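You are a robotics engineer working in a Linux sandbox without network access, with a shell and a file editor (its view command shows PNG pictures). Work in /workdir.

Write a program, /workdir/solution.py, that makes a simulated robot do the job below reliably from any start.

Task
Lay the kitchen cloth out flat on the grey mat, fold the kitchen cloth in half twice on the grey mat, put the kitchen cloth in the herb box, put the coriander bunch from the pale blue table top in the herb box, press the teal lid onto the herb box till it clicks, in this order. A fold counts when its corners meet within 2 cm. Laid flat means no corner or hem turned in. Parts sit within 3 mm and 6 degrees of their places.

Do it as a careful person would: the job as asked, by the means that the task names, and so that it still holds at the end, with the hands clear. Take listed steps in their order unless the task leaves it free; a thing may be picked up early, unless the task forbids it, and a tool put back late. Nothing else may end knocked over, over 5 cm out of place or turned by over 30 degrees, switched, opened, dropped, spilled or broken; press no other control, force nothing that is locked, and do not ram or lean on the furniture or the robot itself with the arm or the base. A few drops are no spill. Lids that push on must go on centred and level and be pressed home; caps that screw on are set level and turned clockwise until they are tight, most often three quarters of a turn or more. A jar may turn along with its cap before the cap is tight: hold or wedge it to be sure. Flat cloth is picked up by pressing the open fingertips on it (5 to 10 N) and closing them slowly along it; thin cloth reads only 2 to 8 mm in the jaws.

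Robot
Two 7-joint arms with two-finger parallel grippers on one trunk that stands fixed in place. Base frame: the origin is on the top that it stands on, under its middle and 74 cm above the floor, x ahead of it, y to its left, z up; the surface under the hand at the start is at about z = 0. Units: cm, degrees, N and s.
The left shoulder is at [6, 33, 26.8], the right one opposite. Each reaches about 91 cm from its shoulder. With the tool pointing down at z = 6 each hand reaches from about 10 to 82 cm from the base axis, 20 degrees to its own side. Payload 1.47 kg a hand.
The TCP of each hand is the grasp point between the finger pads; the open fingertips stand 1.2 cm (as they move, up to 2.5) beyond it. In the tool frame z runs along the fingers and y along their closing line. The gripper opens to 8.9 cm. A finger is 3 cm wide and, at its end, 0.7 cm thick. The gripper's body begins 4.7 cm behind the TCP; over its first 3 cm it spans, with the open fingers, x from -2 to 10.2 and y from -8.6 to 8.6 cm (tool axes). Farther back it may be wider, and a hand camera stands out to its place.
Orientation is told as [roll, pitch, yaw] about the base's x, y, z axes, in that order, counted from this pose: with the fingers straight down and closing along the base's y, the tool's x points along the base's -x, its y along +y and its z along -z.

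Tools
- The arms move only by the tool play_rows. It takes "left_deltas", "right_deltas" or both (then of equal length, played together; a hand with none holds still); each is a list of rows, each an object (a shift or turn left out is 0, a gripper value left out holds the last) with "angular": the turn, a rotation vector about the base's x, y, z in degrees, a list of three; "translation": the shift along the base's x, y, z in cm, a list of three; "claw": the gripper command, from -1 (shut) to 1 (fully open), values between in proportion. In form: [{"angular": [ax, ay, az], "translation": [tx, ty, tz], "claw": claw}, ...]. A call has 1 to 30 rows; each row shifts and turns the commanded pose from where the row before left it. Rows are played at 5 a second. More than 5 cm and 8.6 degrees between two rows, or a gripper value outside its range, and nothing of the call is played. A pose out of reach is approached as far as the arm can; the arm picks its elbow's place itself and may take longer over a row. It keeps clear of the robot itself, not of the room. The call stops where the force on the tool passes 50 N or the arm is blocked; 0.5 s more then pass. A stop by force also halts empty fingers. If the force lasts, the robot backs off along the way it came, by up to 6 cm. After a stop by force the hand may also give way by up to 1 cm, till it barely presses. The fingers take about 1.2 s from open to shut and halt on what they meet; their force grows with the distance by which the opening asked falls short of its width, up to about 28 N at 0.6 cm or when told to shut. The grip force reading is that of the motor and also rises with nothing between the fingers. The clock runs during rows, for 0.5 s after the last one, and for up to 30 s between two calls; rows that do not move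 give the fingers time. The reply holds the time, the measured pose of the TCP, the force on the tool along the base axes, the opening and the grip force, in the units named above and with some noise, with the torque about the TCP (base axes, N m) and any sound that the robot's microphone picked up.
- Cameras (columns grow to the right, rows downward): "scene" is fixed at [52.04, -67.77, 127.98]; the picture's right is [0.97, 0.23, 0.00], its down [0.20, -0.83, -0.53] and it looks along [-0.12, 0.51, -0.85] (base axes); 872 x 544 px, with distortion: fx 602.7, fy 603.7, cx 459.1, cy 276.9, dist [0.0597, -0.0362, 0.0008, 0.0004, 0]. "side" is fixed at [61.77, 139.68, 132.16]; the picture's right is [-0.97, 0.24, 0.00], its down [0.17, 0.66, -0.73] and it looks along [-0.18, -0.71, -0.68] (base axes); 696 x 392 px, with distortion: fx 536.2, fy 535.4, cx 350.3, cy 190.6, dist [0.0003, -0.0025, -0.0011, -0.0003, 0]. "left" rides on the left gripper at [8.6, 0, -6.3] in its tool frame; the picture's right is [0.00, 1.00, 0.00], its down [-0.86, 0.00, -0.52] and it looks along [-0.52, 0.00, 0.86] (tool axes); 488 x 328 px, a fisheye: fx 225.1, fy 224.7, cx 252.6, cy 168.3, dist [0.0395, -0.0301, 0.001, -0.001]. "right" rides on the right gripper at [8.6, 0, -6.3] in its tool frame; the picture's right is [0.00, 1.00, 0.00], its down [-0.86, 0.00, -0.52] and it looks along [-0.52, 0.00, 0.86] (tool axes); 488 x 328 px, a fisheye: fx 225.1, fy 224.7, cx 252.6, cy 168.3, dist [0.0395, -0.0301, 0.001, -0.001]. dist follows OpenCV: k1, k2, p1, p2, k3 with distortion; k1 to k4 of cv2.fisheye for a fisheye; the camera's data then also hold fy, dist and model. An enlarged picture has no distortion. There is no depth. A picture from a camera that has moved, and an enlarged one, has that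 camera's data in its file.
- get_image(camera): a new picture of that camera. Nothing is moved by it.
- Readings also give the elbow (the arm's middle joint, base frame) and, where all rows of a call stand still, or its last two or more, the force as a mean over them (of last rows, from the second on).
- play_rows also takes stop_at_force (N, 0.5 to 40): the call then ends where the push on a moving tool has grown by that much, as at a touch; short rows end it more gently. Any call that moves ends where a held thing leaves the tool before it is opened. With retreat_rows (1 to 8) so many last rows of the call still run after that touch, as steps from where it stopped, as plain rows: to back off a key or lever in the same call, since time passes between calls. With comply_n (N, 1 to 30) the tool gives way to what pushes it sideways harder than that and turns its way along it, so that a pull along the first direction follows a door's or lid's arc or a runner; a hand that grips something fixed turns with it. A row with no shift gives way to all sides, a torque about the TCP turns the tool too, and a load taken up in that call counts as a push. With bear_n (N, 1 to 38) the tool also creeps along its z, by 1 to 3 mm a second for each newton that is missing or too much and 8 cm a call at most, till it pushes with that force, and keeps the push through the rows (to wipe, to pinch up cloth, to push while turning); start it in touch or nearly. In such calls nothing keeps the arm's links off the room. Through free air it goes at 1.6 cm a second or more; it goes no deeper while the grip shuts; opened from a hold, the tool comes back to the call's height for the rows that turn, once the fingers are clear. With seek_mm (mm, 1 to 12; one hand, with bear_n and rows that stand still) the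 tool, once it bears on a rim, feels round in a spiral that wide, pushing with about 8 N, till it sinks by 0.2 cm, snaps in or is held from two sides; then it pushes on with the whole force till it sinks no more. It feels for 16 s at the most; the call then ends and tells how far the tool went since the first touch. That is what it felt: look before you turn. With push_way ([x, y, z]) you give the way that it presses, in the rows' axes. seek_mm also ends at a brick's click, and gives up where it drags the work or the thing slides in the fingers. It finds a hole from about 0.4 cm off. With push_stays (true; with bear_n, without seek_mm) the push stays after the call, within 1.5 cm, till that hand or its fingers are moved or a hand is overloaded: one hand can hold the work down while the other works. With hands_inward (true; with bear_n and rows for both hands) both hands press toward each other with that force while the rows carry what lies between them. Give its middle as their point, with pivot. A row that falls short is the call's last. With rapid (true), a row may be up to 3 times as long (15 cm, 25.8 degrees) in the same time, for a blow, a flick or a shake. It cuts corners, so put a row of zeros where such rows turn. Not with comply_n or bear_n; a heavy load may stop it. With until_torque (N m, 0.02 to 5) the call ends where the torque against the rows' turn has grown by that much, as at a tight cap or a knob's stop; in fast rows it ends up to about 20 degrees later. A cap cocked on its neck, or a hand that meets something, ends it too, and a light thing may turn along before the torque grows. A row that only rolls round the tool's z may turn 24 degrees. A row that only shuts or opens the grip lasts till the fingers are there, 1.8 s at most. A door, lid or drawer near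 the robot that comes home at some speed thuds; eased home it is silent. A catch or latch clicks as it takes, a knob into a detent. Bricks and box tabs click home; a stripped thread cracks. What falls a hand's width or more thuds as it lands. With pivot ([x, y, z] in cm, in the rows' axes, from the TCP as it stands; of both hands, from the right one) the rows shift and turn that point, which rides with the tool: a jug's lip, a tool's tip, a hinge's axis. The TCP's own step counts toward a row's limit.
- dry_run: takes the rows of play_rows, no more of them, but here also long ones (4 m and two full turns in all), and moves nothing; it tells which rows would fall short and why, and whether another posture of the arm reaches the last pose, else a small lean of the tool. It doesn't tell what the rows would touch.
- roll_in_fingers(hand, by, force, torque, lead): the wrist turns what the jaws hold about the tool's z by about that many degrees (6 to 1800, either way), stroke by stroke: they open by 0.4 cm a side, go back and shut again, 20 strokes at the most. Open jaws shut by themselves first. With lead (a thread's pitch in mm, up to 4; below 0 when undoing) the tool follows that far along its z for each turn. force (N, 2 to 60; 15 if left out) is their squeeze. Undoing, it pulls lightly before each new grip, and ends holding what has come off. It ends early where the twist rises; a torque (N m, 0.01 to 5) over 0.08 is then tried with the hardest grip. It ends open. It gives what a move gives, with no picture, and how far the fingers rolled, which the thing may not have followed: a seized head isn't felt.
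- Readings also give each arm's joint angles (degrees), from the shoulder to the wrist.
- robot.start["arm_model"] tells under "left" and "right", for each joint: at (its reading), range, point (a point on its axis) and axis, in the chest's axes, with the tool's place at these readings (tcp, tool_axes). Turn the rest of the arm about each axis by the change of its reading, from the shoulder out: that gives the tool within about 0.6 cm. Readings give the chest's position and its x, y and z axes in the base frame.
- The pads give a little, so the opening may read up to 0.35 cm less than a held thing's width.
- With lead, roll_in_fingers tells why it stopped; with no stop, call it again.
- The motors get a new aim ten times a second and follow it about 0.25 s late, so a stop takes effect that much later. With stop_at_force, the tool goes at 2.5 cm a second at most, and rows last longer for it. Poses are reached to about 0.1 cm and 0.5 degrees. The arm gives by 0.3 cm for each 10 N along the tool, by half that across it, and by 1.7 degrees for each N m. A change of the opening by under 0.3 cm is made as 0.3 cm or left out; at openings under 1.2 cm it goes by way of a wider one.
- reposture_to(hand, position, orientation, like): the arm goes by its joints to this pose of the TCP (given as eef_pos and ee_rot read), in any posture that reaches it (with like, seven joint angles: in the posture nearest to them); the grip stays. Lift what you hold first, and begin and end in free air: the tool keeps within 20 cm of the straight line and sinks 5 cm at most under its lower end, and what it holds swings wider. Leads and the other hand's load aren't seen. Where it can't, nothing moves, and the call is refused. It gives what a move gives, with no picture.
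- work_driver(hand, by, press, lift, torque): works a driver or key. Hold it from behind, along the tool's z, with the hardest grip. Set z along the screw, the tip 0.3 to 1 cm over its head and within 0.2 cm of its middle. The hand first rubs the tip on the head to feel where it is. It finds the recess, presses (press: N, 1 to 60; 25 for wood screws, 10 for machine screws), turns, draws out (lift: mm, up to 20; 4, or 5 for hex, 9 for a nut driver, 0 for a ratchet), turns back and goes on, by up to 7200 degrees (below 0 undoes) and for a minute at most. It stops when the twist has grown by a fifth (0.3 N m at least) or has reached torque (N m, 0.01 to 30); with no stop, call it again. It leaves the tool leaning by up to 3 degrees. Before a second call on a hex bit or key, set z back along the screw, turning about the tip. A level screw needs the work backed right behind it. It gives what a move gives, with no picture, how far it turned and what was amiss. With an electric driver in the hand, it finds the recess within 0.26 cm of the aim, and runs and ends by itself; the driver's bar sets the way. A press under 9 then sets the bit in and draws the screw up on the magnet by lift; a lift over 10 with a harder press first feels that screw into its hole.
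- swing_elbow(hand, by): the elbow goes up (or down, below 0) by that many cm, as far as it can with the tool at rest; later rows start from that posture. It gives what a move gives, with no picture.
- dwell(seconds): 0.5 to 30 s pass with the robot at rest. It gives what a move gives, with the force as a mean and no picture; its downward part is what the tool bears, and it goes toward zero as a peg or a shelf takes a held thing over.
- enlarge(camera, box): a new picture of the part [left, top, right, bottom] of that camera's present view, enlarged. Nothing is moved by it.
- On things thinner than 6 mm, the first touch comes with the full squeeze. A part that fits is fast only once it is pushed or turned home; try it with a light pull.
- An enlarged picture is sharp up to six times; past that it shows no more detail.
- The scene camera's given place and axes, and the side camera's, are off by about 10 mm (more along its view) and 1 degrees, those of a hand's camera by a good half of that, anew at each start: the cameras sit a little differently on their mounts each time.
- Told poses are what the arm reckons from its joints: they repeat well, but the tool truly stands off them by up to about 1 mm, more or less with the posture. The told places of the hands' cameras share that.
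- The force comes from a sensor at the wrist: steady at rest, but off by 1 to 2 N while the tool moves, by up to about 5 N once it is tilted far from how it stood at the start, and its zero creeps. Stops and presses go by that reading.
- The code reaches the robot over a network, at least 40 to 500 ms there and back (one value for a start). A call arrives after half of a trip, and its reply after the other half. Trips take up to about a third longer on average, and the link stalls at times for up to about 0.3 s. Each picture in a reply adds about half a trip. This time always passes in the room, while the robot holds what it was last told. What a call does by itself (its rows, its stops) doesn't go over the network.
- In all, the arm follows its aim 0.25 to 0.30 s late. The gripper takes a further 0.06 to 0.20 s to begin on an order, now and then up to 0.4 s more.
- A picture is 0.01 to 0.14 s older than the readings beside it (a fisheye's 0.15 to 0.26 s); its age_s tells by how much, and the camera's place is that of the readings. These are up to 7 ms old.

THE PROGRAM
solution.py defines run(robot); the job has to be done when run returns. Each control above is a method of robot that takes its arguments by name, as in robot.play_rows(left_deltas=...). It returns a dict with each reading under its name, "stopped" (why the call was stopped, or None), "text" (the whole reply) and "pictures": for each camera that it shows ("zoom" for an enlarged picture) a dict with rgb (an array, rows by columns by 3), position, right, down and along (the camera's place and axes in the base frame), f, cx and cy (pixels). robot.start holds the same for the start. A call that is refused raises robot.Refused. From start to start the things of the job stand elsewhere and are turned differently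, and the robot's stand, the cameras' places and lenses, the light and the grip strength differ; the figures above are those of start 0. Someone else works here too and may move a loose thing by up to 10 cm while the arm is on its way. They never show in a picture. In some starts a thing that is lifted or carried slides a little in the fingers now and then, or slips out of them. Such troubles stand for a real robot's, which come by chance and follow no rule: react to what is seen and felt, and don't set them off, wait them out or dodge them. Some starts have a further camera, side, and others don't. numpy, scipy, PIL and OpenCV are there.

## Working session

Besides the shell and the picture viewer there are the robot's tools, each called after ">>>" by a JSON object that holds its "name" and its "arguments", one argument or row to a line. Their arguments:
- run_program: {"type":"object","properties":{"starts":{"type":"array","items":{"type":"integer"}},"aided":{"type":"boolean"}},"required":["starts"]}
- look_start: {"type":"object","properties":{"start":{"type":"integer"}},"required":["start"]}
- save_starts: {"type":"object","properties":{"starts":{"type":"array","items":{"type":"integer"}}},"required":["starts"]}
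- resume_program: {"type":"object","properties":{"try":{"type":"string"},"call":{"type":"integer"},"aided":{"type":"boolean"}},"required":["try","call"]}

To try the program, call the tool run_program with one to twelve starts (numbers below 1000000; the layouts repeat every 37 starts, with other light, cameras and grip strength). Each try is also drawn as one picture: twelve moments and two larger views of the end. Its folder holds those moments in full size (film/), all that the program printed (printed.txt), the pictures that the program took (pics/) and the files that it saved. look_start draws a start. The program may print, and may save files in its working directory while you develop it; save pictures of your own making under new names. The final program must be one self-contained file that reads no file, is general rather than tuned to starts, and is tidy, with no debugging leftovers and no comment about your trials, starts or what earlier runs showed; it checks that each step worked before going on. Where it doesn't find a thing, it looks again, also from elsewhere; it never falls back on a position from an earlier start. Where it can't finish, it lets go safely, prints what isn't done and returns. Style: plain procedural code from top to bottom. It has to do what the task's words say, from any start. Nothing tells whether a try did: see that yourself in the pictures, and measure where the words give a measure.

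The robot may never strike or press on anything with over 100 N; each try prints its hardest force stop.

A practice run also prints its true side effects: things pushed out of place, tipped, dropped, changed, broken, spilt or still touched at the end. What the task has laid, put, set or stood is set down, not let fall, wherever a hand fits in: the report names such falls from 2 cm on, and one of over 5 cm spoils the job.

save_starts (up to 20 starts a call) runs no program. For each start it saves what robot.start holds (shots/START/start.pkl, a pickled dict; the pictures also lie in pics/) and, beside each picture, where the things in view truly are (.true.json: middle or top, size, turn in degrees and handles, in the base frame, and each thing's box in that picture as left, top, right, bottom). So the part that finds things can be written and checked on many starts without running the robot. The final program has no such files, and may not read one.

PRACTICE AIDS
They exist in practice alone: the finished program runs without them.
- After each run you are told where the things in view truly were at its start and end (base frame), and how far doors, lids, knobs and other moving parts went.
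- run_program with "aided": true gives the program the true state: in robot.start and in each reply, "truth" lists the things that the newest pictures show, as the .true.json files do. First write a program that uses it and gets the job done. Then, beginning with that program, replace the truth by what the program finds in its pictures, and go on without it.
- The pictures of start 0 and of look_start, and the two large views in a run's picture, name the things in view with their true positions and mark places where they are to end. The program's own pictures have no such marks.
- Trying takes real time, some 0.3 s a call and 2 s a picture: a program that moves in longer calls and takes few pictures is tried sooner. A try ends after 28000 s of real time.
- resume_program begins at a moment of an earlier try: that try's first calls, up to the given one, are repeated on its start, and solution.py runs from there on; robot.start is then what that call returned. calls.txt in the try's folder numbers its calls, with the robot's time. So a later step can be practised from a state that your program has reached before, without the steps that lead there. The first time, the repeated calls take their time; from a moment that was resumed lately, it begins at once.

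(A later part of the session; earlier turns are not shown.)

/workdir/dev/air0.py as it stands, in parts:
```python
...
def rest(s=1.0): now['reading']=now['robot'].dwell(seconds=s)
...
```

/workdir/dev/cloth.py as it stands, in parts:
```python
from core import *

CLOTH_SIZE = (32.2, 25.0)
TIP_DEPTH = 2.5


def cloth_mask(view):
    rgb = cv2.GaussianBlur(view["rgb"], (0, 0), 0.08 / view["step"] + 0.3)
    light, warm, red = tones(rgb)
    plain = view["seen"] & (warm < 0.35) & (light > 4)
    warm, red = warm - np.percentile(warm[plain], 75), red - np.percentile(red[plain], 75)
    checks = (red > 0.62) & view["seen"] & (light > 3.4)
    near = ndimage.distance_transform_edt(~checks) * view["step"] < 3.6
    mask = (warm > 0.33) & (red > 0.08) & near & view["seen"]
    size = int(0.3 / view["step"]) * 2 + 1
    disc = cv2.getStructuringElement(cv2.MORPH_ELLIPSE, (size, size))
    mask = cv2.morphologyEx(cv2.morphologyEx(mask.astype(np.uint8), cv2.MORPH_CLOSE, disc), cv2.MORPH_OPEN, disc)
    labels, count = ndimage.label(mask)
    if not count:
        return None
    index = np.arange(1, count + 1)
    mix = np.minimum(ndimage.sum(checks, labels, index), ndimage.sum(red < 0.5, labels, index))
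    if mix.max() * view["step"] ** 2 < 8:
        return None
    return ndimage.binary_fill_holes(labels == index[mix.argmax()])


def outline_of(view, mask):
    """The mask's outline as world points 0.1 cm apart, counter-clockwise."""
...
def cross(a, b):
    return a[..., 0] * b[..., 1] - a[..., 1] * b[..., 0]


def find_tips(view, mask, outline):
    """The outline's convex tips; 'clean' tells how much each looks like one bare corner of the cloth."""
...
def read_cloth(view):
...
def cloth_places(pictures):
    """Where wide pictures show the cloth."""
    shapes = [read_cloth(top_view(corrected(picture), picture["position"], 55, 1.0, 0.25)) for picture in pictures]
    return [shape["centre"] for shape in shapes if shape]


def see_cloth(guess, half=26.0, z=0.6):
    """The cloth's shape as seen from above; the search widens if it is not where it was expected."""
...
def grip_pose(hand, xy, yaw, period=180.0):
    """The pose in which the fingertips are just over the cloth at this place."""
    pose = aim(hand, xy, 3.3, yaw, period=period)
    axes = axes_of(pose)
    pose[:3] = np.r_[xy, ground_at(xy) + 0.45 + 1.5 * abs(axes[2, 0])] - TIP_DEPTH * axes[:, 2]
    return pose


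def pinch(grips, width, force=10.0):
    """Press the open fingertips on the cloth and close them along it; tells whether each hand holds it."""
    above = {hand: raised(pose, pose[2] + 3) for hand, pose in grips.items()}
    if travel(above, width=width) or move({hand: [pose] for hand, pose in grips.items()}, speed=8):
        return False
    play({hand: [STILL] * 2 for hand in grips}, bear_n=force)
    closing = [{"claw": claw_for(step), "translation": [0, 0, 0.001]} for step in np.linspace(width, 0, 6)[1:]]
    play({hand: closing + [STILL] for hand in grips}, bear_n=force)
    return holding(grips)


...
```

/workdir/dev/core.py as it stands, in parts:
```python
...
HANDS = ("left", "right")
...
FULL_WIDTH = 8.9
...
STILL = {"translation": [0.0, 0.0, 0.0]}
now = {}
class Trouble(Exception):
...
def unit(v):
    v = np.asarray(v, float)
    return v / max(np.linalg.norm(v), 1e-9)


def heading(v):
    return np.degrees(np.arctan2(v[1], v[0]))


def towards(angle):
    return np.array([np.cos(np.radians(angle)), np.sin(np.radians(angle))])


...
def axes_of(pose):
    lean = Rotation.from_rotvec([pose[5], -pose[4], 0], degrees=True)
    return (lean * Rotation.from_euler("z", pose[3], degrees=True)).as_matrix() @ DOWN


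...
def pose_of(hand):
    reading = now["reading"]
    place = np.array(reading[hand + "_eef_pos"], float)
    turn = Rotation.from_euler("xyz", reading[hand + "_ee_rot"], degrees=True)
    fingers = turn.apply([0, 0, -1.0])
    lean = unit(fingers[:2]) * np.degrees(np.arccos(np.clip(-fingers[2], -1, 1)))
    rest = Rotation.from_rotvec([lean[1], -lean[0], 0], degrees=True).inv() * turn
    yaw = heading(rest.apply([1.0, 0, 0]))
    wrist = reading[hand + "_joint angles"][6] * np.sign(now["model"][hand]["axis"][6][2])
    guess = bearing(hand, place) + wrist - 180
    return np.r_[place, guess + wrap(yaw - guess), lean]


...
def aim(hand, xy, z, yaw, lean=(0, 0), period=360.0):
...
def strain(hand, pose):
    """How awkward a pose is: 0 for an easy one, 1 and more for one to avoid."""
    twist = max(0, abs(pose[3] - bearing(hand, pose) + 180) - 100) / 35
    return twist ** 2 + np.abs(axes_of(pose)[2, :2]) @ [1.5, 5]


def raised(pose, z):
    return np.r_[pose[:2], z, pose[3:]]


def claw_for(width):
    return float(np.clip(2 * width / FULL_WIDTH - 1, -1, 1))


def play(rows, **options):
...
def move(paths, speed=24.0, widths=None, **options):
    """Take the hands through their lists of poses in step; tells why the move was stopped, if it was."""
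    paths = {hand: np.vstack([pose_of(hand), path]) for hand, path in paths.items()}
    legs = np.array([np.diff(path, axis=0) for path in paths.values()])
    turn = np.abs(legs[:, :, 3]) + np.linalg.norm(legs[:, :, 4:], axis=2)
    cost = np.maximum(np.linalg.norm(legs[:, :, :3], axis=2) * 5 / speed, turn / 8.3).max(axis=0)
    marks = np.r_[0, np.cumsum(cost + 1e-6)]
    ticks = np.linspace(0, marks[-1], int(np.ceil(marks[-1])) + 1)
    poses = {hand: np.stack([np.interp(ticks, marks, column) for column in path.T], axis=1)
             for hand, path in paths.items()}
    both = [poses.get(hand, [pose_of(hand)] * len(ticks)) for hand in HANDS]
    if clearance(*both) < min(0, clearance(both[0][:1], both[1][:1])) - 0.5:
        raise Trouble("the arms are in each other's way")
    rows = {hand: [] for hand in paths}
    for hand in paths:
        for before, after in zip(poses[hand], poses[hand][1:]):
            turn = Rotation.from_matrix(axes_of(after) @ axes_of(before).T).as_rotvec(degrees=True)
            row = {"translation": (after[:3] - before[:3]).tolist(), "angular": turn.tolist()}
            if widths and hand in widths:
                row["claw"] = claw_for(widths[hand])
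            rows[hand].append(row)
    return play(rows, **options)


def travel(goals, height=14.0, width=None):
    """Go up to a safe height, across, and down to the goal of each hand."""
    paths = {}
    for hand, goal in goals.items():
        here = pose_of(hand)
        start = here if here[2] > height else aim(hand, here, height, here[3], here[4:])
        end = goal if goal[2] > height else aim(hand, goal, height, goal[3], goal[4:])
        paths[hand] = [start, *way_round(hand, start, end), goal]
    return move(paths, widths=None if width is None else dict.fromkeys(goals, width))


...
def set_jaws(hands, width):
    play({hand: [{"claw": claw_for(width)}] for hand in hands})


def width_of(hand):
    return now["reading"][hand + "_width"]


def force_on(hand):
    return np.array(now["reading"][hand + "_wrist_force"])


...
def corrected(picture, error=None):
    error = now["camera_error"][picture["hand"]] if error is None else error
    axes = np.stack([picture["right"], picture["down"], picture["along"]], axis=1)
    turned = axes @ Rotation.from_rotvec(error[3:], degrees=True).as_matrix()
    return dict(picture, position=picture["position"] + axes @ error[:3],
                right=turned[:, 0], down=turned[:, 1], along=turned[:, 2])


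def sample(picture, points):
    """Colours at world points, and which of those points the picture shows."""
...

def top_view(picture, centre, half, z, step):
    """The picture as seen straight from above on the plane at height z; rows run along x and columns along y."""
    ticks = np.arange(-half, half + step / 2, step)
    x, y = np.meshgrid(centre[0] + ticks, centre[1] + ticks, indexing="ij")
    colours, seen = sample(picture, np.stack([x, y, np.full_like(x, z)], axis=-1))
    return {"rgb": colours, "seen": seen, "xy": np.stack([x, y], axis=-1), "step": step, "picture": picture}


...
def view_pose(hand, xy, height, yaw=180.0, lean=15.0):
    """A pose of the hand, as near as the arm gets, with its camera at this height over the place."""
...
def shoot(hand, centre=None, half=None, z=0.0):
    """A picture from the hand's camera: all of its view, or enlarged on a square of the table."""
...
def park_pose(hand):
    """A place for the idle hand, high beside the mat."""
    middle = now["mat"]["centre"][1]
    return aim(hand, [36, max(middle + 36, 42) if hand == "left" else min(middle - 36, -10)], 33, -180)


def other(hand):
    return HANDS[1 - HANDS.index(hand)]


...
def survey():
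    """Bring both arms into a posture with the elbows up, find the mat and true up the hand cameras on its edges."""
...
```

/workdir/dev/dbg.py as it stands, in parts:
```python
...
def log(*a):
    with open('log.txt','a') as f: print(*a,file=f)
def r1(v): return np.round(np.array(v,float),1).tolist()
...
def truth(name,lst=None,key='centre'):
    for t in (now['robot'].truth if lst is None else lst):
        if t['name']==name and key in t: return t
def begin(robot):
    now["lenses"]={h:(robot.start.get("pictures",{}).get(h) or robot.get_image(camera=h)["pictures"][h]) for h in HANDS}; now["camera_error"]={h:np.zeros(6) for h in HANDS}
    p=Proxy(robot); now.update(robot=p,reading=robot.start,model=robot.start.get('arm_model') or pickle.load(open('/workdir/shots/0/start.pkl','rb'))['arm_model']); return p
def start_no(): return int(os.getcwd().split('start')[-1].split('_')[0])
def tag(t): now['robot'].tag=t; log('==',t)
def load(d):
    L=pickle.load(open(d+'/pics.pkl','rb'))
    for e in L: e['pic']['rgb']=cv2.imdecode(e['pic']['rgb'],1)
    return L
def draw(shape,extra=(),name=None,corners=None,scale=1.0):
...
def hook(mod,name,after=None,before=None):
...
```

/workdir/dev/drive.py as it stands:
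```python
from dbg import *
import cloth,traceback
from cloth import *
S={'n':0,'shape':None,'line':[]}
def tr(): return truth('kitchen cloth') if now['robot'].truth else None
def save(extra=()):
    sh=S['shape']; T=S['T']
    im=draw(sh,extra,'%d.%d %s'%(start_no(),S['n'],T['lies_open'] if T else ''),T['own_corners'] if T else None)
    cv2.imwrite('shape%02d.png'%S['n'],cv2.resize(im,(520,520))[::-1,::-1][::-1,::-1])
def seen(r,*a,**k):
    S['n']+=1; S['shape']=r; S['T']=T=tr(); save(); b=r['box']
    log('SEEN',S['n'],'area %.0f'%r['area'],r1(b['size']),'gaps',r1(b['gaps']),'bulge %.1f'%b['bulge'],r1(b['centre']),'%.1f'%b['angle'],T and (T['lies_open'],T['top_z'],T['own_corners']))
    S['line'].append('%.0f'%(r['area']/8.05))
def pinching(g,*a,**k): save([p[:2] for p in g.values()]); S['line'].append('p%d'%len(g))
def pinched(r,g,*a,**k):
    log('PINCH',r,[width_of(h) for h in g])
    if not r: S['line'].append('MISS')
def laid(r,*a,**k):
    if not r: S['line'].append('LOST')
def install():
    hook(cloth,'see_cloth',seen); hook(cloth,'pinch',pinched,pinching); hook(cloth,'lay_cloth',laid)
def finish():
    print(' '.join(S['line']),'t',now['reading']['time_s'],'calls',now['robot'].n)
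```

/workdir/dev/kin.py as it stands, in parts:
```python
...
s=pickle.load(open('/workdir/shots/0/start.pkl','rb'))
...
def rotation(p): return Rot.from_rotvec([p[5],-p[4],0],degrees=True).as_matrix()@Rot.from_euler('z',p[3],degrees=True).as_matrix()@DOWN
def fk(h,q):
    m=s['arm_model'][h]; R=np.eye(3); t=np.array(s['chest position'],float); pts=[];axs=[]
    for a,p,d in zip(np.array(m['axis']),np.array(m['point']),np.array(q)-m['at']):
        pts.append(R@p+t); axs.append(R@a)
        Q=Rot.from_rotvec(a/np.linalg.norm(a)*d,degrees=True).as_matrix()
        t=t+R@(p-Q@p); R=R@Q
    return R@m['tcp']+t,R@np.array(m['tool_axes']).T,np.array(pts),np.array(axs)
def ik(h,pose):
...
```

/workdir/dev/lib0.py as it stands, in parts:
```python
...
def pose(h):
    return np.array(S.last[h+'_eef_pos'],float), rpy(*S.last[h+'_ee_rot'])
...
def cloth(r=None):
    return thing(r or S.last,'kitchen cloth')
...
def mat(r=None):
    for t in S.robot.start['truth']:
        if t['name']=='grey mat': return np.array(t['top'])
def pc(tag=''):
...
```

View /tmp/m.png

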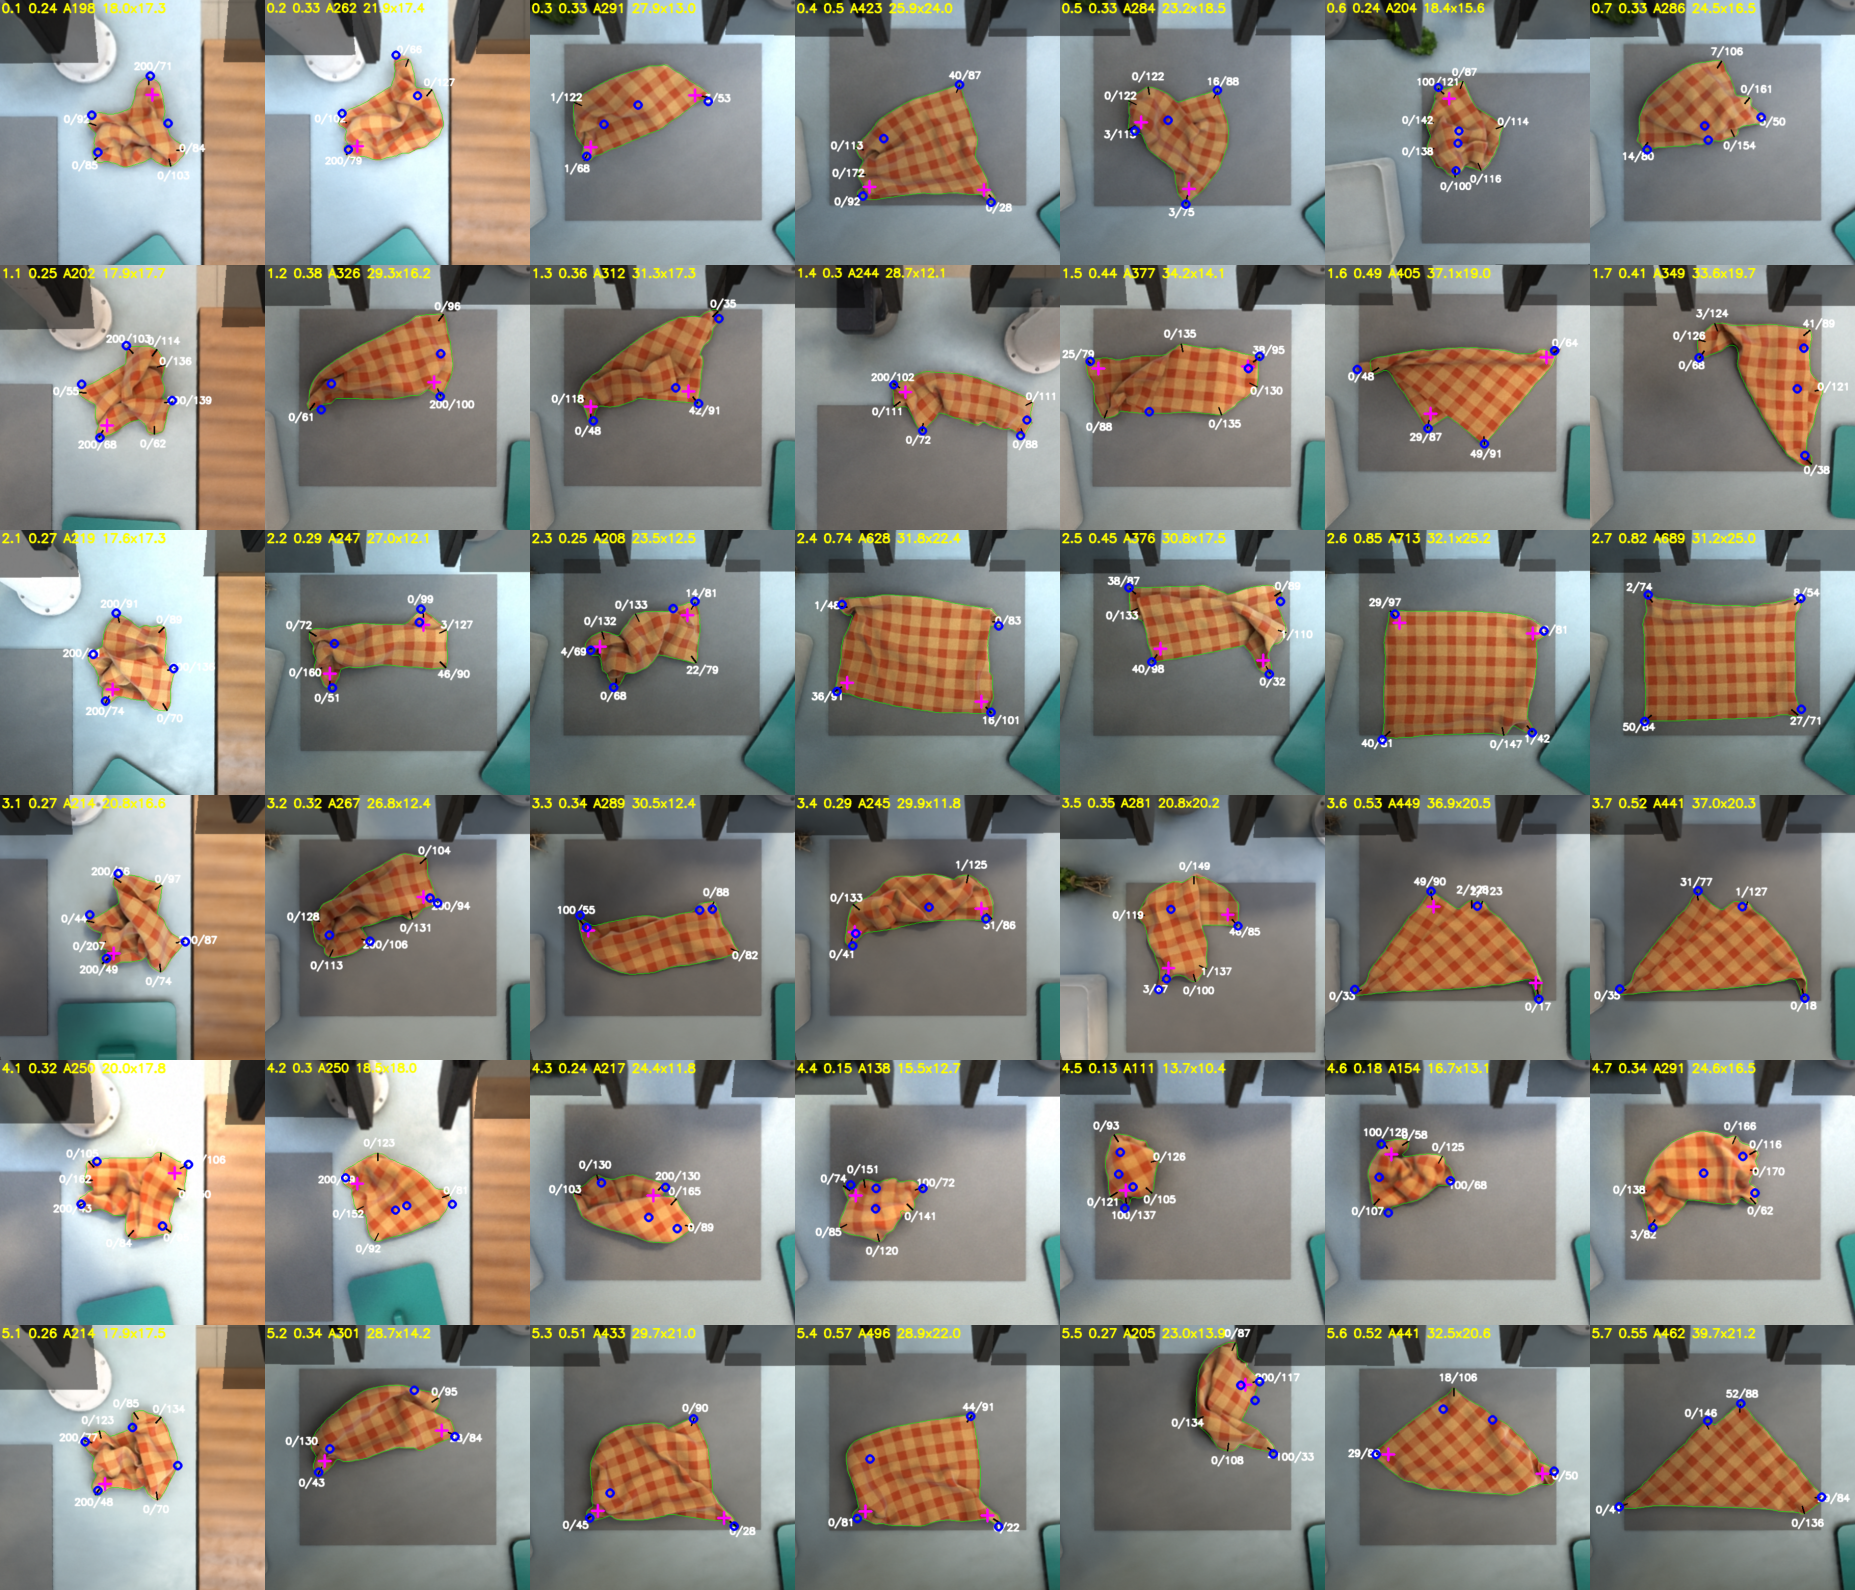

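```bash
cd /workdir/dev; python - <<'EOF'
import numpy as np
from kin import *
np.set_printoptions(precision=0,suppress=True,linewidth=170)
def ik2(h,pose,q):
    m=s['arm_model'][h]; Rt=rotation(pose); lo,hi=np.array(m['range']).T; q=np.array(q,float)
    for i in range(80):
        p,R,pts,axs=fk(h,q)
        e=np.r_[pose[:3]-p,20*Rot.from_matrix(Rt@R.T).as_rotvec()]
        J=np.vstack([np.cross(axs,p-pts).T,20*axs.T]); J[:,2]=0
        q=np.clip(q+np.clip(np.degrees(J.T@np.linalg.solve(J@J.T+np.eye(6),e)),-15,15),lo,hi)
        if np.linalg.norm(e)<.02: break
    return q,np.linalg.norm(e)
for h,phis in(('right',(90,70)),('left',(-90,-70))):
  for phi in phis:
    for H in((38,8),(38,20)):
      for lean,back in((70,1),(70,12),(90,12)):
        u=np.array([np.cos(np.radians(phi)),np.sin(np.radians(phi))]); q=ik(h,np.r_[np.array(H)-15*u,30,phi-180,0,0])[0]
        for k in np.linspace(0,1,8):
            l=np.radians(lean); tgt=np.r_[np.array(H)-back*np.sin(l)*u,18+back*np.cos(l)]
            q,e=ik2(h,np.r_[np.r_[np.array(H)-15*u,30]*(1-k)+tgt*k,phi-180,k*lean*u],q)
        print(h,phi,H,lean,back,q,round(e,1),fk(h,q)[2][3])
EOF
grep -a -A2 "play_rows" ../runs/045_start2/log.txt | grep -a " [lr] n" | tail -22 | cut -c1-130
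```

```text
right 90 (38, 8) 70 1 [  35.    4.    0.  141.  107.   54. -143.] 0.0 [ 12. -29.  56.]
right 90 (38, 8) 70 12 [  17.  -10.    0.  150.   89.   64. -136.] 0.0 [  6. -33.  57.]
right 90 (38, 8) 90 12 [   8.   11.    0.  149.   98.   87. -160.] 0.0 [ 17. -31.  55.]
right 90 (38, 20) 70 1 [  49.   16.    0.  123.  117.   44. -142.] 0.0 [ 15. -23.  53.]
right 90 (38, 20) 70 12 [  37.   -0.    0.  138.  105.   51. -137.] 0.0 [ 10. -30.  56.]
right 90 (38, 20) 90 12 [  29.   16.    0.  141.  117.   79. -160.] 0.0 [ 17. -27.  54.]
right 70 (38, 8) 70 1 [  45.   -2.    0.  146.  140.   39. -156.] 0.0 [  9. -30.  56.]
right 70 (38, 8) 70 12 [  37.  -28.    0.  164.  122.   38. -141.] 0.0 [ -1. -38.  55.]
right 70 (38, 8) 90 12 [  21.   -5.    0.  169.  130.   80. -168.] 0.0 [  9. -32.  56.]
right 70 (38, 20) 70 1 [  56.   13.    0.  125.  154.   31. -162.] 0.0 [ 13. -23.  54.]
right 70 (38, 20) 70 12 [  53.   -9.    0.  145.  146.   30. -156.] 0.0 [  6. -32.  57.]
right 70 (38, 20) 90 12 [  46.    6.    0.  156.  154.   73. -172.] 0.0 [ 12. -27.  55.]
left -90 (38, 8) 70 1 [   6.   -6.    0.  152.   83.   70. -144.] 0.0 [ 8. 33. 57.]
left -90 (38, 8) 70 12 [ -15.  -11.    0.  149.   65.   85. -140.] 0.0 [ 6. 33. 57.]
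left -90 (38, 8) 90 12 [ -22.   13.    0.  145.   70.   98. -160.] 0.0 [17. 37. 54.]
left -90 (38, 20) 70 1 [ -18.   -4.    0.  149.   64.   83. -147.] 0.0 [ 9. 34. 56.]
left -90 (38, 20) 70 12 [ -35.   -1.    0.  138.   51.   97. -146.] 0.0 [10. 36. 56.]
left -90 (38, 20) 90 12 [ -39.   21.    0.  132.   54.  106. -159.] 0.0 [18. 43. 52.]
left -70 (38, 8) 70 1 [  16.  -20.    0.  164.  109.   53. -145.] 0.0 [ 1. 34. 56.]
left -70 (38, 8) 70 12 [ -14.  -39.    0.  172.   79.   72. -130.] 0.0 [-8. 29. 53.]
left -70 (38, 8) 90 12 [ -27.   -4.    0.  169.   84.   92. -165.] 0.0 [ 9. 34. 56.]
left -70 (38, 20) 70 1 [ -17.  -19.    0.  165.   81.   72. -143.] 0.0 [ 1. 32. 56.]
left -70 (38, 20) 70 12 [ -44.  -22.    0.  159.   59.   90. -142.] 0.0 [ 2. 29. 56.]
left -70 (38, 20) 90 12 [ -50.    7.    0.  154.   61.   99. -164.] 0.0 [12. 40. 55.]
     l n11 [34.0, 42.0, 41.9] [0, 0, 161] F[0.3, -0.5, 0.6] w0.45 q[-29, -32, 7, 114, 4, 98, -42]
     r n11 [34.1, 24.6, 53.9] [0, 30, -90] F[0.3, -1.3, -0.8] w0.16 q[55, 34, 9, 27, 9, 93, -26]
     l n1 [34.0, 42.0, 41.9] [0, 0, 161] F[0.2, 0.0, 0.4] w8.88 q[-29, -32, 7, 114, 4, 98, -42]
     l n2 [34.0, 49.9, 45.9] [0, 0, 161] F[0.1, 0.1, 0.2] w8.88 q[-30, -23, 0, 101, 0, 102, -50]
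     l n16 [34.0, 44.1, 44.0] [0, 60, 90] F[0.2, -0.9, 2.3] w8.88 q[-24, -7, -27, 102, 41, 128, -128]
     l n5 [22.5, 51.4, 24.6] [-164, 90, -74] F[-0.3, -1.7, 2.9] w8.88 q[-45, 27, -29, 112, 26, 135, -174]
     l n2 [31.5, 51.6, 24.6] [-119, 90, -29] F[-0.1, -1.8, 3.2] w8.88 q[-44, 31, -22, 104, 39, 135, -162]
     l n2 [40.5, 51.5, 24.6] [-126, 90, -36] F[0.0, -1.8, 3.0] w8.88 q[-41, 38, -18, 93, 52, 135, -152]
     l n3 [31.6, 44.6, 20.6] [-118, 90, -28] F[-0.2, -1.6, 3.0] w8.88 q[-38, 26, -21, 120, 40, 124, -166]
     l n6 [31.5, 33.6, 20.5] [-146, 90, -56] F[-0.1, -1.6, 3.1] w8.88 q[-30, 13, -18, 140, 47, 113, -163]
     l n1 [31.5, 33.6, 20.5] [-117, 90, -27] F[-0.1, -1.6, 3.1] w0.29 q[-30, 13, -18, 140, 47, 113, -163]
     l n14 [34.0, 25.4, 53.2] [0, 30, 90] F[0.2, -0.2, 1.0] w0.32 q[-21, -27, 4, 96, 34, 116, -93]
     r n14 [34.0, 1.1, 36.1] [0, 30, -90] F[0.2, -1.5, -0.3] w0.16 q[45, -23, -3, 127, 24, 59, -58]
     r n1 [34.0, 1.1, 36.0] [0, 30, -90] F[0.2, -1.5, -0.2] w8.88 q[45, -23, -3, 127, 24, 59, -58]
     r n2 [34.0, -6.9, 40.0] [0, 30, -90] F[0.5, -1.7, -0.3] w8.88 q[41, -32, -9, 126, 21, 70, -62]
     r n8 [34.1, 1.2, 30.0] [159, 90, 69] F[1.3, -2.4, 0.1] w8.88 q[74, -25, -49, 154, 101, 58, -145]
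     l n11 [34.0, 23.3, 52.0] [0, 0, 31] F[0.4, 0.5, -0.7] w0.29 q[-7, -24, 16, 88, 7, 114, -138]
     l n7 [34.0, 23.3, 52.0] [0, 0, 83] F[0.1, 0.1, 0.3] w0.29 q[-19, -25, 23, 88, 11, 115, -91]
     l n7 [34.0, 23.3, 52.0] [0, 0, 135] F[0.8, 0.1, -0.1] w0.29 q[-34, -29, 30, 88, 16, 117, -46]
     l n7 [34.0, 23.3, 52.0] [0, 0, -173] F[0.3, 0.1, 0.2] w0.29 q[-50, -34, 35, 87, 22, 120, -1]
     l n7 [34.0, 23.2, 52.0] [0, 0, -121] F[0.3, 0.3, -0.1] w0.29 q[-66, -40, 38, 86, 29, 124, 41]
     l n7 [34.0, 23.2, 52.0] [0, 0, -69] F[0.3, -0.2, 0.0] w0.29 q[-82, -49, 37, 84, 37, 132, 82]
```

```bash
cd /workdir; python dev/show.py 045 A,C 6 210 0,2,4,15
```

```text
(no output)
```

View /tmp/m.png

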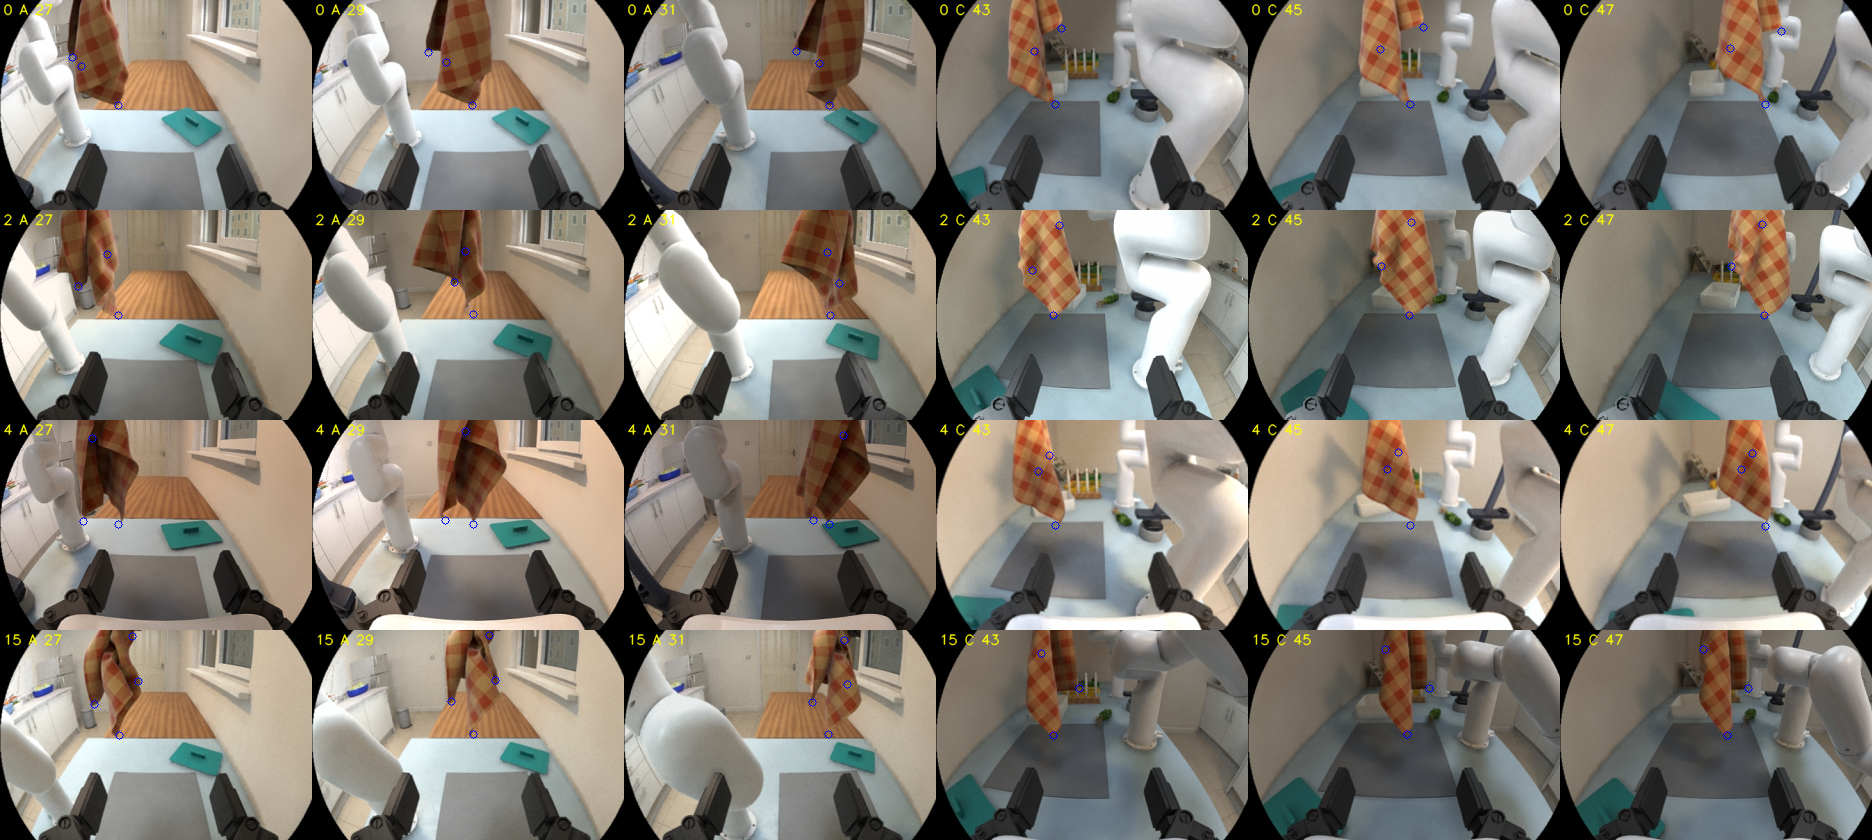

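```bash
cd /workdir/dev; cp cloth.py old_cloth.py; cp core.py old_core.py; python - <<'EOF'
s=open('core.py').read()
s=s.replace('''    """Take the hands through their lists of poses in step; tells why the move was stopped, if it was."""''','''    """Take the hands through their lists of poses in step."""''')
s=s.replace('''    return play(rows, **options)


def travel''','''    stopped = play(rows, **options)
    if stopped and not options:
        raise Trouble(stopped)


def travel''')
s=s.replace("    return move(paths, widths=None if width is None else dict.fromkeys(goals, width))","    move(paths, widths=None if width is None else dict.fromkeys(goals, width))")
s=s.replace('''def width_of(hand):''','''def rest(seconds):
    now["reading"] = now["robot"].dwell(seconds=seconds)


def backed(pose, distance):
    return np.r_[pose[:3] - distance * axes_of(pose)[:, 2], pose[3:]]


def width_of(hand):''')
s=s.replace('''def top_view(picture, centre, half, z, step):
    """The picture as seen straight from above on the plane at height z; rows run along x and columns along y."""
    ticks = np.arange(-half, half + step / 2, step)
    x, y = np.meshgrid(centre[0] + ticks, centre[1] + ticks, indexing="ij")
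    colours, seen = sample(picture, np.stack([x, y, np.full_like(x, z)], axis=-1))
    return {"rgb": colours, "seen": seen, "xy": np.stack([x, y], axis=-1), "step": step, "picture": picture}
''','''def plane_view(picture, centre, half, step, origin, axes):
    """The picture laid out on a square of a plane; rows run along the plane's first axis and columns along its second."""
    ticks = np.arange(-half, half + step / 2, step)
    xy = np.stack(np.meshgrid(centre[0] + ticks, centre[1] + ticks, indexing="ij"), axis=-1)
    colours, seen = sample(picture, origin + xy @ axes)
    return {"rgb": colours, "seen": seen, "xy": xy, "step": step, "picture": picture}


def top_view(picture, centre, half, z, step):
    return plane_view(picture, centre, half, step, np.array([0, 0, z]), np.eye(3)[:2])
''')
open('core.py','w').write(s)
s=open('cloth.py').read()
head=s[:s.index('def pinch(')]
head=head.replace("from core import *","import itertools\nfrom core import *").replace("TIP_DEPTH = 2.5\n","""TIP_DEPTH = 2.5
INWARD = {"left": -1.0, "right": 1.0}
FACING = {"left": -270.0, "right": -90.0}
""")
head=head.replace('''    size = int(0.3 / view["step"]) * 2 + 1
    disc = cv2.getStructuringElement(cv2.MORPH_ELLIPSE, (size, size))
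    mask = cv2.morphologyEx(cv2.morphologyEx(mask.astype(np.uint8), cv2.MORPH_CLOSE, disc), cv2.MORPH_OPEN, disc)
    labels, count = ndimage.label(mask)
''','''    labels, count = ndimage.label(tidied(mask, 0.3 / view["step"]))
''').replace('def cloth_mask(view):','''def tidied(mask, radius):
    disc = cv2.getStructuringElement(cv2.MORPH_ELLIPSE, (2 * int(radius) + 1,) * 2)
    return cv2.morphologyEx(cv2.morphologyEx(mask.astype(np.uint8), cv2.MORPH_CLOSE, disc), cv2.MORPH_OPEN, disc) > 0


def cloth_mask(view):''')
tail='''def pinch(grips, width):
    """Press the open fingertips on the cloth and close them along it."""
    travel({hand: raised(pose, pose[2] + 3) for hand, pose in grips.items()}, width=width)
    move({hand: [pose] for hand, pose in grips.items()}, speed=8)
    play({hand: [STILL] * 2 for hand in grips}, bear_n=10)
    closing = [{"claw": claw_for(step), "translation": [0, 0, 0.001]} for step in np.linspace(width, 0, 6)[1:]]
    play({hand: closing + [STILL] for hand in grips}, bear_n=10)
    need_hold(grips)


def holds(hand):
    return 0.11 < width_of(hand) < 3.5


def need_hold(hands):
    if not all(holds(hand) for hand in hands):
        raise Trouble("the cloth is not in the fingers")


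def let_go(hands, width=4.4):
    set_jaws(hands, width)
    move({hand: [backed(pose_of(hand), 8)] for hand in hands})


def put_cloth_down():
    """Bring whatever the hands still hold of the cloth down on to the mat, and let go of it."""
    holders = [hand for hand in HANDS if holds(hand)]
    for hand in HANDS:
        if hand not in holders:
            let_go([hand], FULL_WIDTH)
            travel({hand: park_pose(hand)})
    middle = now["mat"]["centre"]
    if any(pose_of(hand)[2] > 6 for hand in holders):
        gap = np.linalg.norm(pose_of("left")[:3] - pose_of("right")[:3]) if len(holders) == 2 else 0
        steps = [pair_poses(middle + [shift, 0], gap, 0, z, FACING) for shift, z in ((-6, 22), (6, 5))]
        move({hand: [step[hand] for step in steps] for hand in holders}, speed=15)
    if holders:
        let_go(holders)


def pair_poses(middle, gap, turn, z, yaws, lean=(0, 0)):
    """Poses of both hands, a gap apart on a line turned so far from the y axis."""
    half = gap / 2 * towards(90 + turn)
    return {"left": aim("left", middle + half, z, yaws["left"] + turn, lean),
            "right": aim("right", middle - half, z, yaws["right"] + turn, lean)}


def through(steps):
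    return {hand: [step[hand] for step in steps] for hand in HANDS}


def pick_up(shape):
    """Pinch the cloth near a tip of its outline with the left hand, and lift it."""
    def grip_at(tip):
        return grip_pose("left", tip["at"] + 3 * tip["inward"], heading(tip["inward"]))

    def cost(tip):
        return strain("left", grip_at(tip)) - tip["clean"] - np.linalg.norm(tip["at"] - shape["centre"]) / 12

    grip = grip_at(min(shape["tips"], key=cost))
    pinch({"left": grip}, 5.0)
    top = hang_pose("left")
    move({"left": [aim("left", grip, 18, grip[3]), aim("left", (2 * grip[:2] + top[:2]) / 3, 42, grip[3])]})


def hang_place():
    return np.array([35.0, np.clip(now["mat"]["centre"][1], 6, 30)])


def hang_pose(hand, shift=0.0):
    pose = aim(hand, hang_place() + [7, 0], 57, FACING[hand], (0, 40 * INWARD[hand]))
    return pose + [shift - 7, 0, 0, 0, 0, 0]


def side_pose(hand, point, back):
    """The hand held level with its camera on top, pointing at a point from this far back."""
    way = 105 * INWARD[hand]
    return backed(np.r_[point, way - 180, 88 * towards(way)], back)


def hanging_tips(views, index):
    """The downward tips of the hanging cloth in one view; the other views show what lies behind it."""
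    logs = [np.log(cv2.GaussianBlur(view["rgb"], (0, 0), 1.0) + 8) for view in views]
    warm = [log[..., 0] - log[..., 2] for log in logs]
    change = np.min([np.abs(logs[index] - log).max(axis=-1) for log in logs if log is not logs[index]], axis=0)
    view = views[index]
    plain = np.median(np.min(warm, axis=0)[view["seen"]])
    mask = (warm[index] - np.min(warm, axis=0) > 0.22) | (change > 0.15) & (warm[index] > plain + 0.6)
    labels, count = ndimage.label(tidied(mask & view["seen"], 0.3 / view["step"]))
    if not count:
        return []
    mask = ndimage.binary_fill_holes(labels == 1 + np.bincount(labels.ravel())[1:].argmax())
    if mask.sum() * view["step"] ** 2 < 10:
        return []
    tips = [tip for tip in find_tips(view, mask, outline_of(view, mask)) if tip["inward"][1] > 0.2]
    return sorted(tips, key=lambda tip: tip["at"][1])[:4]


def meeting_point(starts, ends):
    """The point nearest to several rays, and its greatest distance from them."""
    across = np.array([np.eye(3) - np.outer(unit(end - start), unit(end - start)) for start, end in zip(starts, ends)])
    point = np.linalg.solve(across.sum(axis=0), np.einsum("nij,nj->i", across, starts))
    return point, np.linalg.norm(np.einsum("nij,nj->ni", across, point - starts), axis=1).max()


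def lowest_tip(pictures, shifts, origin, axes):
    """The lowest tip of the cloth, from pictures with the cloth shifted along x, and the way from it into the cloth."""
    views = [plane_view(picture, [0, 30], 26, 0.12, origin, axes) for picture in pictures]
    offsets = np.outer(shifts, [1.0, 0, 0])
    found = []
    for tips in itertools.product(*(hanging_tips(views, index) for index in range(len(views)))):
        point, miss = meeting_point(pictures[0]["position"] - offsets,
                                    origin + np.array([tip["at"] for tip in tips]) @ axes - offsets)
        if miss < 1.0 and np.linalg.norm((point - origin)[:2]) < 15 and point[2] > 12:
            found.append((point[2] + 6 * miss, point, unit(sum(tip["inward"] for tip in tips)) @ axes))
    if not found:
        raise Trouble("no tip of the hanging cloth is to be seen")
    return min(found, key=lambda entry: entry[0])[1:]


def take_lowest(taker):
    """Let the cloth hang from the other hand and take its lowest tip; tells how long it hung."""
    holder, origin = other(taker), np.r_[hang_place(), 0]
    watch = side_pose(taker, origin + [0, 0, 29], 20)
    move({taker: [watch], holder: [hang_pose(holder, -7)]}, speed=20, widths={taker: FULL_WIDTH})
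    if now["reading"][taker + "_elbow"][2] < 48:
        now["reading"] = now["robot"].swing_elbow(hand=taker, by=30)
    pictures, shifts = [], (-7, 0, 7)
    for shift in shifts:
        if pictures:
            move({holder: [hang_pose(holder, shift)]}, speed=7)
        rest(2.0)
        need_hold([holder])
        pictures.append(corrected(shoot(taker)))
    tip, inward = lowest_tip(pictures, shifts, origin, np.array([axes_of(watch)[:, 1], [0, 0, 1]]))
    length = np.linalg.norm(tip - hang_pose(holder)[:3])
    shift = np.clip(origin[0] + 2 - tip[0], -7, 7)
    point = tip + [shift, 0, 0] + 2 * inward
    move({holder: [hang_pose(holder, shift)], taker: [side_pose(taker, point, 14)]}, speed=7)
    rest(1.5)
    move({taker: [side_pose(taker, point, 1)]}, speed=10)
    set_jaws([taker], 0)
    return length


def hold_level(middle, z):
    """Swing the hands round from one above the other to side by side, with the cloth slack between them."""
    starts = {hand: pose_of(hand) for hand in HANDS}
    line = starts["left"][:3] - starts["right"][:3]
    gap = max(np.linalg.norm(line) - 3, 22)
    ends = pair_poses(middle, gap, 0, z, FACING)
    steps = []
    for share in np.linspace(0, 1, 7)[1:]:
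        step = {hand: starts[hand] + share * (ends[hand] - starts[hand]) for hand in HANDS}
        line = step["left"][:3] - step["right"][:3]
        for hand in HANDS:
            step[hand][:3] -= INWARD[hand] * (gap * unit(line) - line) / 2
        steps.append(step)
    move(through(steps), speed=15)
    return gap


def stretch(middle, gap, z, yaws):
    """Draw the hands apart in small steps until the cloth between them is taut; gives the gap that just spans it."""
    def pull():
        return (force_on("right")[1] - force_on("left")[1]) / 2

    slack = pull()
    for _ in range(10):
        gap += 0.9
        move(through([pair_poses(middle, gap, 0, z, yaws)]), speed=4)
        need_hold(HANDS)
        if pull() - slack > 0.7:
            return gap - 0.2 - (pull() - slack) / 3
    return gap


def hold_diagonal():
    """Pass the cloth from hand to hand by its lowest tip until the hands hold opposite corners; gives their gap."""
    holder, passes = "left", 0
    for _ in range(7):
        taker = other(holder)
        length = take_lowest(taker)
        if not holds(taker):
            let_go([taker], FULL_WIDTH)
            continue
        if passes and length > 32.5:
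            middle = now["mat"]["centre"] + [-8, 3]
            return stretch(middle, hold_level(middle, 29), 29, FACING)
        hold_level(hang_place(), 36)
        set_jaws([holder], FULL_WIDTH)
        move({holder: [pose_of(holder) + [4, -6 * INWARD[holder], 4, 0, 0, 0]], taker: [raised(pose_of(taker), 44)]})
        holder, passes = taker, passes + 1
    raise Trouble("the cloth does not come to hang from one corner")


def lay_triangle(gap):
    """Trail the cloth, held by its diagonal, on to the mat; the right hand lets go and finds the tip of the upper half."""
    middle = now["mat"]["centre"]
    slope = ((-15, 27), (-9, 22), (2, 10), (8, 5.5), (13, 5))
    move(through([pair_poses(middle + [x, 3], gap, 0, z, FACING) for x, z in slope]), speed=15)
    let_go(["right"])
    travel({"right": view_pose("right", middle + [0, -7], 36, -120)})
    shape = read_cloth(top_view(corrected(shoot("right", middle + [2, 2], 17)), middle + [2, 2], 17, 0.9, 0.12))
    tips = [tip for tip in shape["tips"] if tip["inward"][0] > 0.5 and abs(tip["at"][1] - middle[1] - 3) < 12
            and 50 < tip["angle"] < 125] if shape else []
    if not tips:
        raise Trouble("no corner of the cloth lies bare")
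    return min(tips, key=lambda tip: tip["at"][0])


def lay_from_edge(tip):
    """Pinch this corner with the right hand, hang the cloth from the edge between the hands and trail it over the mat."""
    middle = now["mat"]["centre"]
    grip = grip_pose("right", tip["at"] + 2.9 * tip["inward"], heading(tip["inward"]) - 90)
    pinch({"right": grip}, 4.4)
    held = pose_of("left")[:2]
    centre, gap, turn = (held + grip[:2]) / 2, np.linalg.norm(held - grip[:2]) - 1.5, heading(held - grip[:2]) - 90
    hanging = CLOTH_SIZE[1] if gap > 23 else CLOTH_SIZE[0]
    start, end = middle + [22, 0], middle + [2 - min(hanging / 2, 10 + (hanging - 25) * 0.75), 0]
    yaws = {"left": FACING["left"], "right": grip[3] - turn}
    steps = [pair_poses(centre + share * (start - centre), gap, turn * (1 - share), z,
                        dict(yaws, left=yaws["left"] - turn * (1 - share)))
             for share, z in ((0.05, 10), (0.3, 18), (0.7, hanging + 1), (1, hanging + 2))]
    move(through(steps), speed=15)
    gap = stretch(start, gap, hanging + 2, yaws)
    slope = ((start - [5, 0], hanging - 3), (end + [7, 0], 7), (end + [3, 0], 4.6), (end, 4))
    move(through([pair_poses(place, gap, 0, z, yaws) for place, z in slope]), speed=15)
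    let_go(HANDS)
'''
open('cloth.py','w').write(head+tail)
s=open('dbg.py').read()
s=s.replace("""q{np.round(r[h+'_joint angles']).astype(int).tolist()}\"""","""q{np.round(r[h+'_joint angles']).astype(int).tolist()} e{r[h+'_elbow'][2]}\"""")
open('dbg.py','w').write(s)
open('drive.py','w').write('''from dbg import *
import cloth,traceback
from cloth import *
S={'n':0,'shape':None,'line':[],'T':None}
def note(*a): t=' '.join(str(x) for x in a); S['line'].append(t); log('NOTE',t)
def tr(): return truth('kitchen cloth') if now['robot'].truth else None
def oc(): return np.array(tr()['own_corners'])
def save(extra=()):
    sh=S['shape']; T=S['T']
    im=draw(sh,extra,'%d.%d %s'%(start_no(),S['n'],T['lies_open'] if T else ''),T['own_corners'] if T else None)
    cv2.imwrite('shape%02d.png'%S['n'],cv2.resize(im,(520,520)))
def seen(r,*a,**k):
    S['n']+=1; S['shape']=r; S['T']=T=tr(); save(); b=r['box']
    log('SEEN',S['n'],'area %.0f'%r['area'],r1(b['size']),'gaps',r1(b['gaps']),'bulge %.1f'%b['bulge'],r1(b['centre']),'%.1f'%b['angle'],T and (T['lies_open'],T['top_z'],T['own_corners']))
    note('[%s]'%(T['lies_open'] if T else '%.0f'%(r['area']/8.05)))
def tipped(r,pictures,shifts,origin,axes):
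    if tr():
        c=oc()-[shifts[-1],0,0]; d=np.linalg.norm(c-r[0],axis=1); i=d.argmin()
        note('tip%d e%.1f dz%.1f'%(i,d[i],c[i,2]-c[:,2].min())); log(r1(r[0]),r1(r[1]),c.tolist())
def taken(r,taker): note('%s L%.0f w%.2f'%(taker[0],r,width_of(taker)))
def install():
    hook(cloth,'see_cloth',seen); hook(cloth,'lowest_tip',tipped); hook(cloth,'take_lowest',taken,lambda t:tag('hang'+t[0]))
    hook(cloth,'stretch',lambda r,*a:note('gap%.1f'%r)); hook(cloth,'pinch',lambda r,g,*a:note('p',*[width_of(h) for h in g]))
    hook(cloth,'lay_triangle',lambda r,g:note('apex',*(['e%.1f'%np.linalg.norm(oc()[:,:2]-r['at'],axis=1).min()] if tr() else [])),lambda g:tag('tri'))
def finish():
    print(' '.join(S['line']),'t',now['reading']['time_s'],'calls',now['robot'].n)
def variant():
    import fcntl
    with open('/tmp/variant.txt','a+') as f:
        fcntl.flock(f,fcntl.LOCK_EX); f.seek(0); n=len(f.read()); f.write('x')
    return n
def resume(robot):
    robot=begin(robot); install(); rest(.5)
    import json
    t=pickle.load(open('/workdir/dev/mats.pkl','rb'))[start_no()%37]
    now['mat']={'centre':np.array(t),'angle':90,'size':np.array([39,35.])}
    return now['mat']['centre']
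''')
import json,glob,pickle
M={}
for n in range(37):
    for f in glob.glob(f'/workdir/shots/{n}/pics/*.true.json'):
        j=json.load(open(f))
        for t in j if isinstance(j,list) else j['things']:
            if t['name']=='grey mat': M[n]=(t.get('top') or t.get('centre'))[:2]
pickle.dump(M,open('mats.pkl','wb')); print(len(M))
EOF
cd ..; cat > solution.py <<'EOF'
import sys; sys.path.insert(0,'/workdir/dev')
from drive import *
def run(robot):
    begin(robot); install()
    try:
        shape=cloth.see_cloth(cloth_places(survey())[0])
        cloth.pick_up(shape); cloth.lay_from_edge(cloth.lay_triangle(cloth.hold_diagonal()))
        tag('laid'); cloth.see_cloth(now['mat']['centre'])
    except Trouble as e: note('TROUBLE',str(e)[:80])
    finish()
EOF
grep -a -h "w0\.[01]" runs/044*/log.txt | grep -a -o " w0\.[01][0-9]*" | sort | uniq -c | tr '\n' ' '
```

```text
37
      4  w0.19 
```

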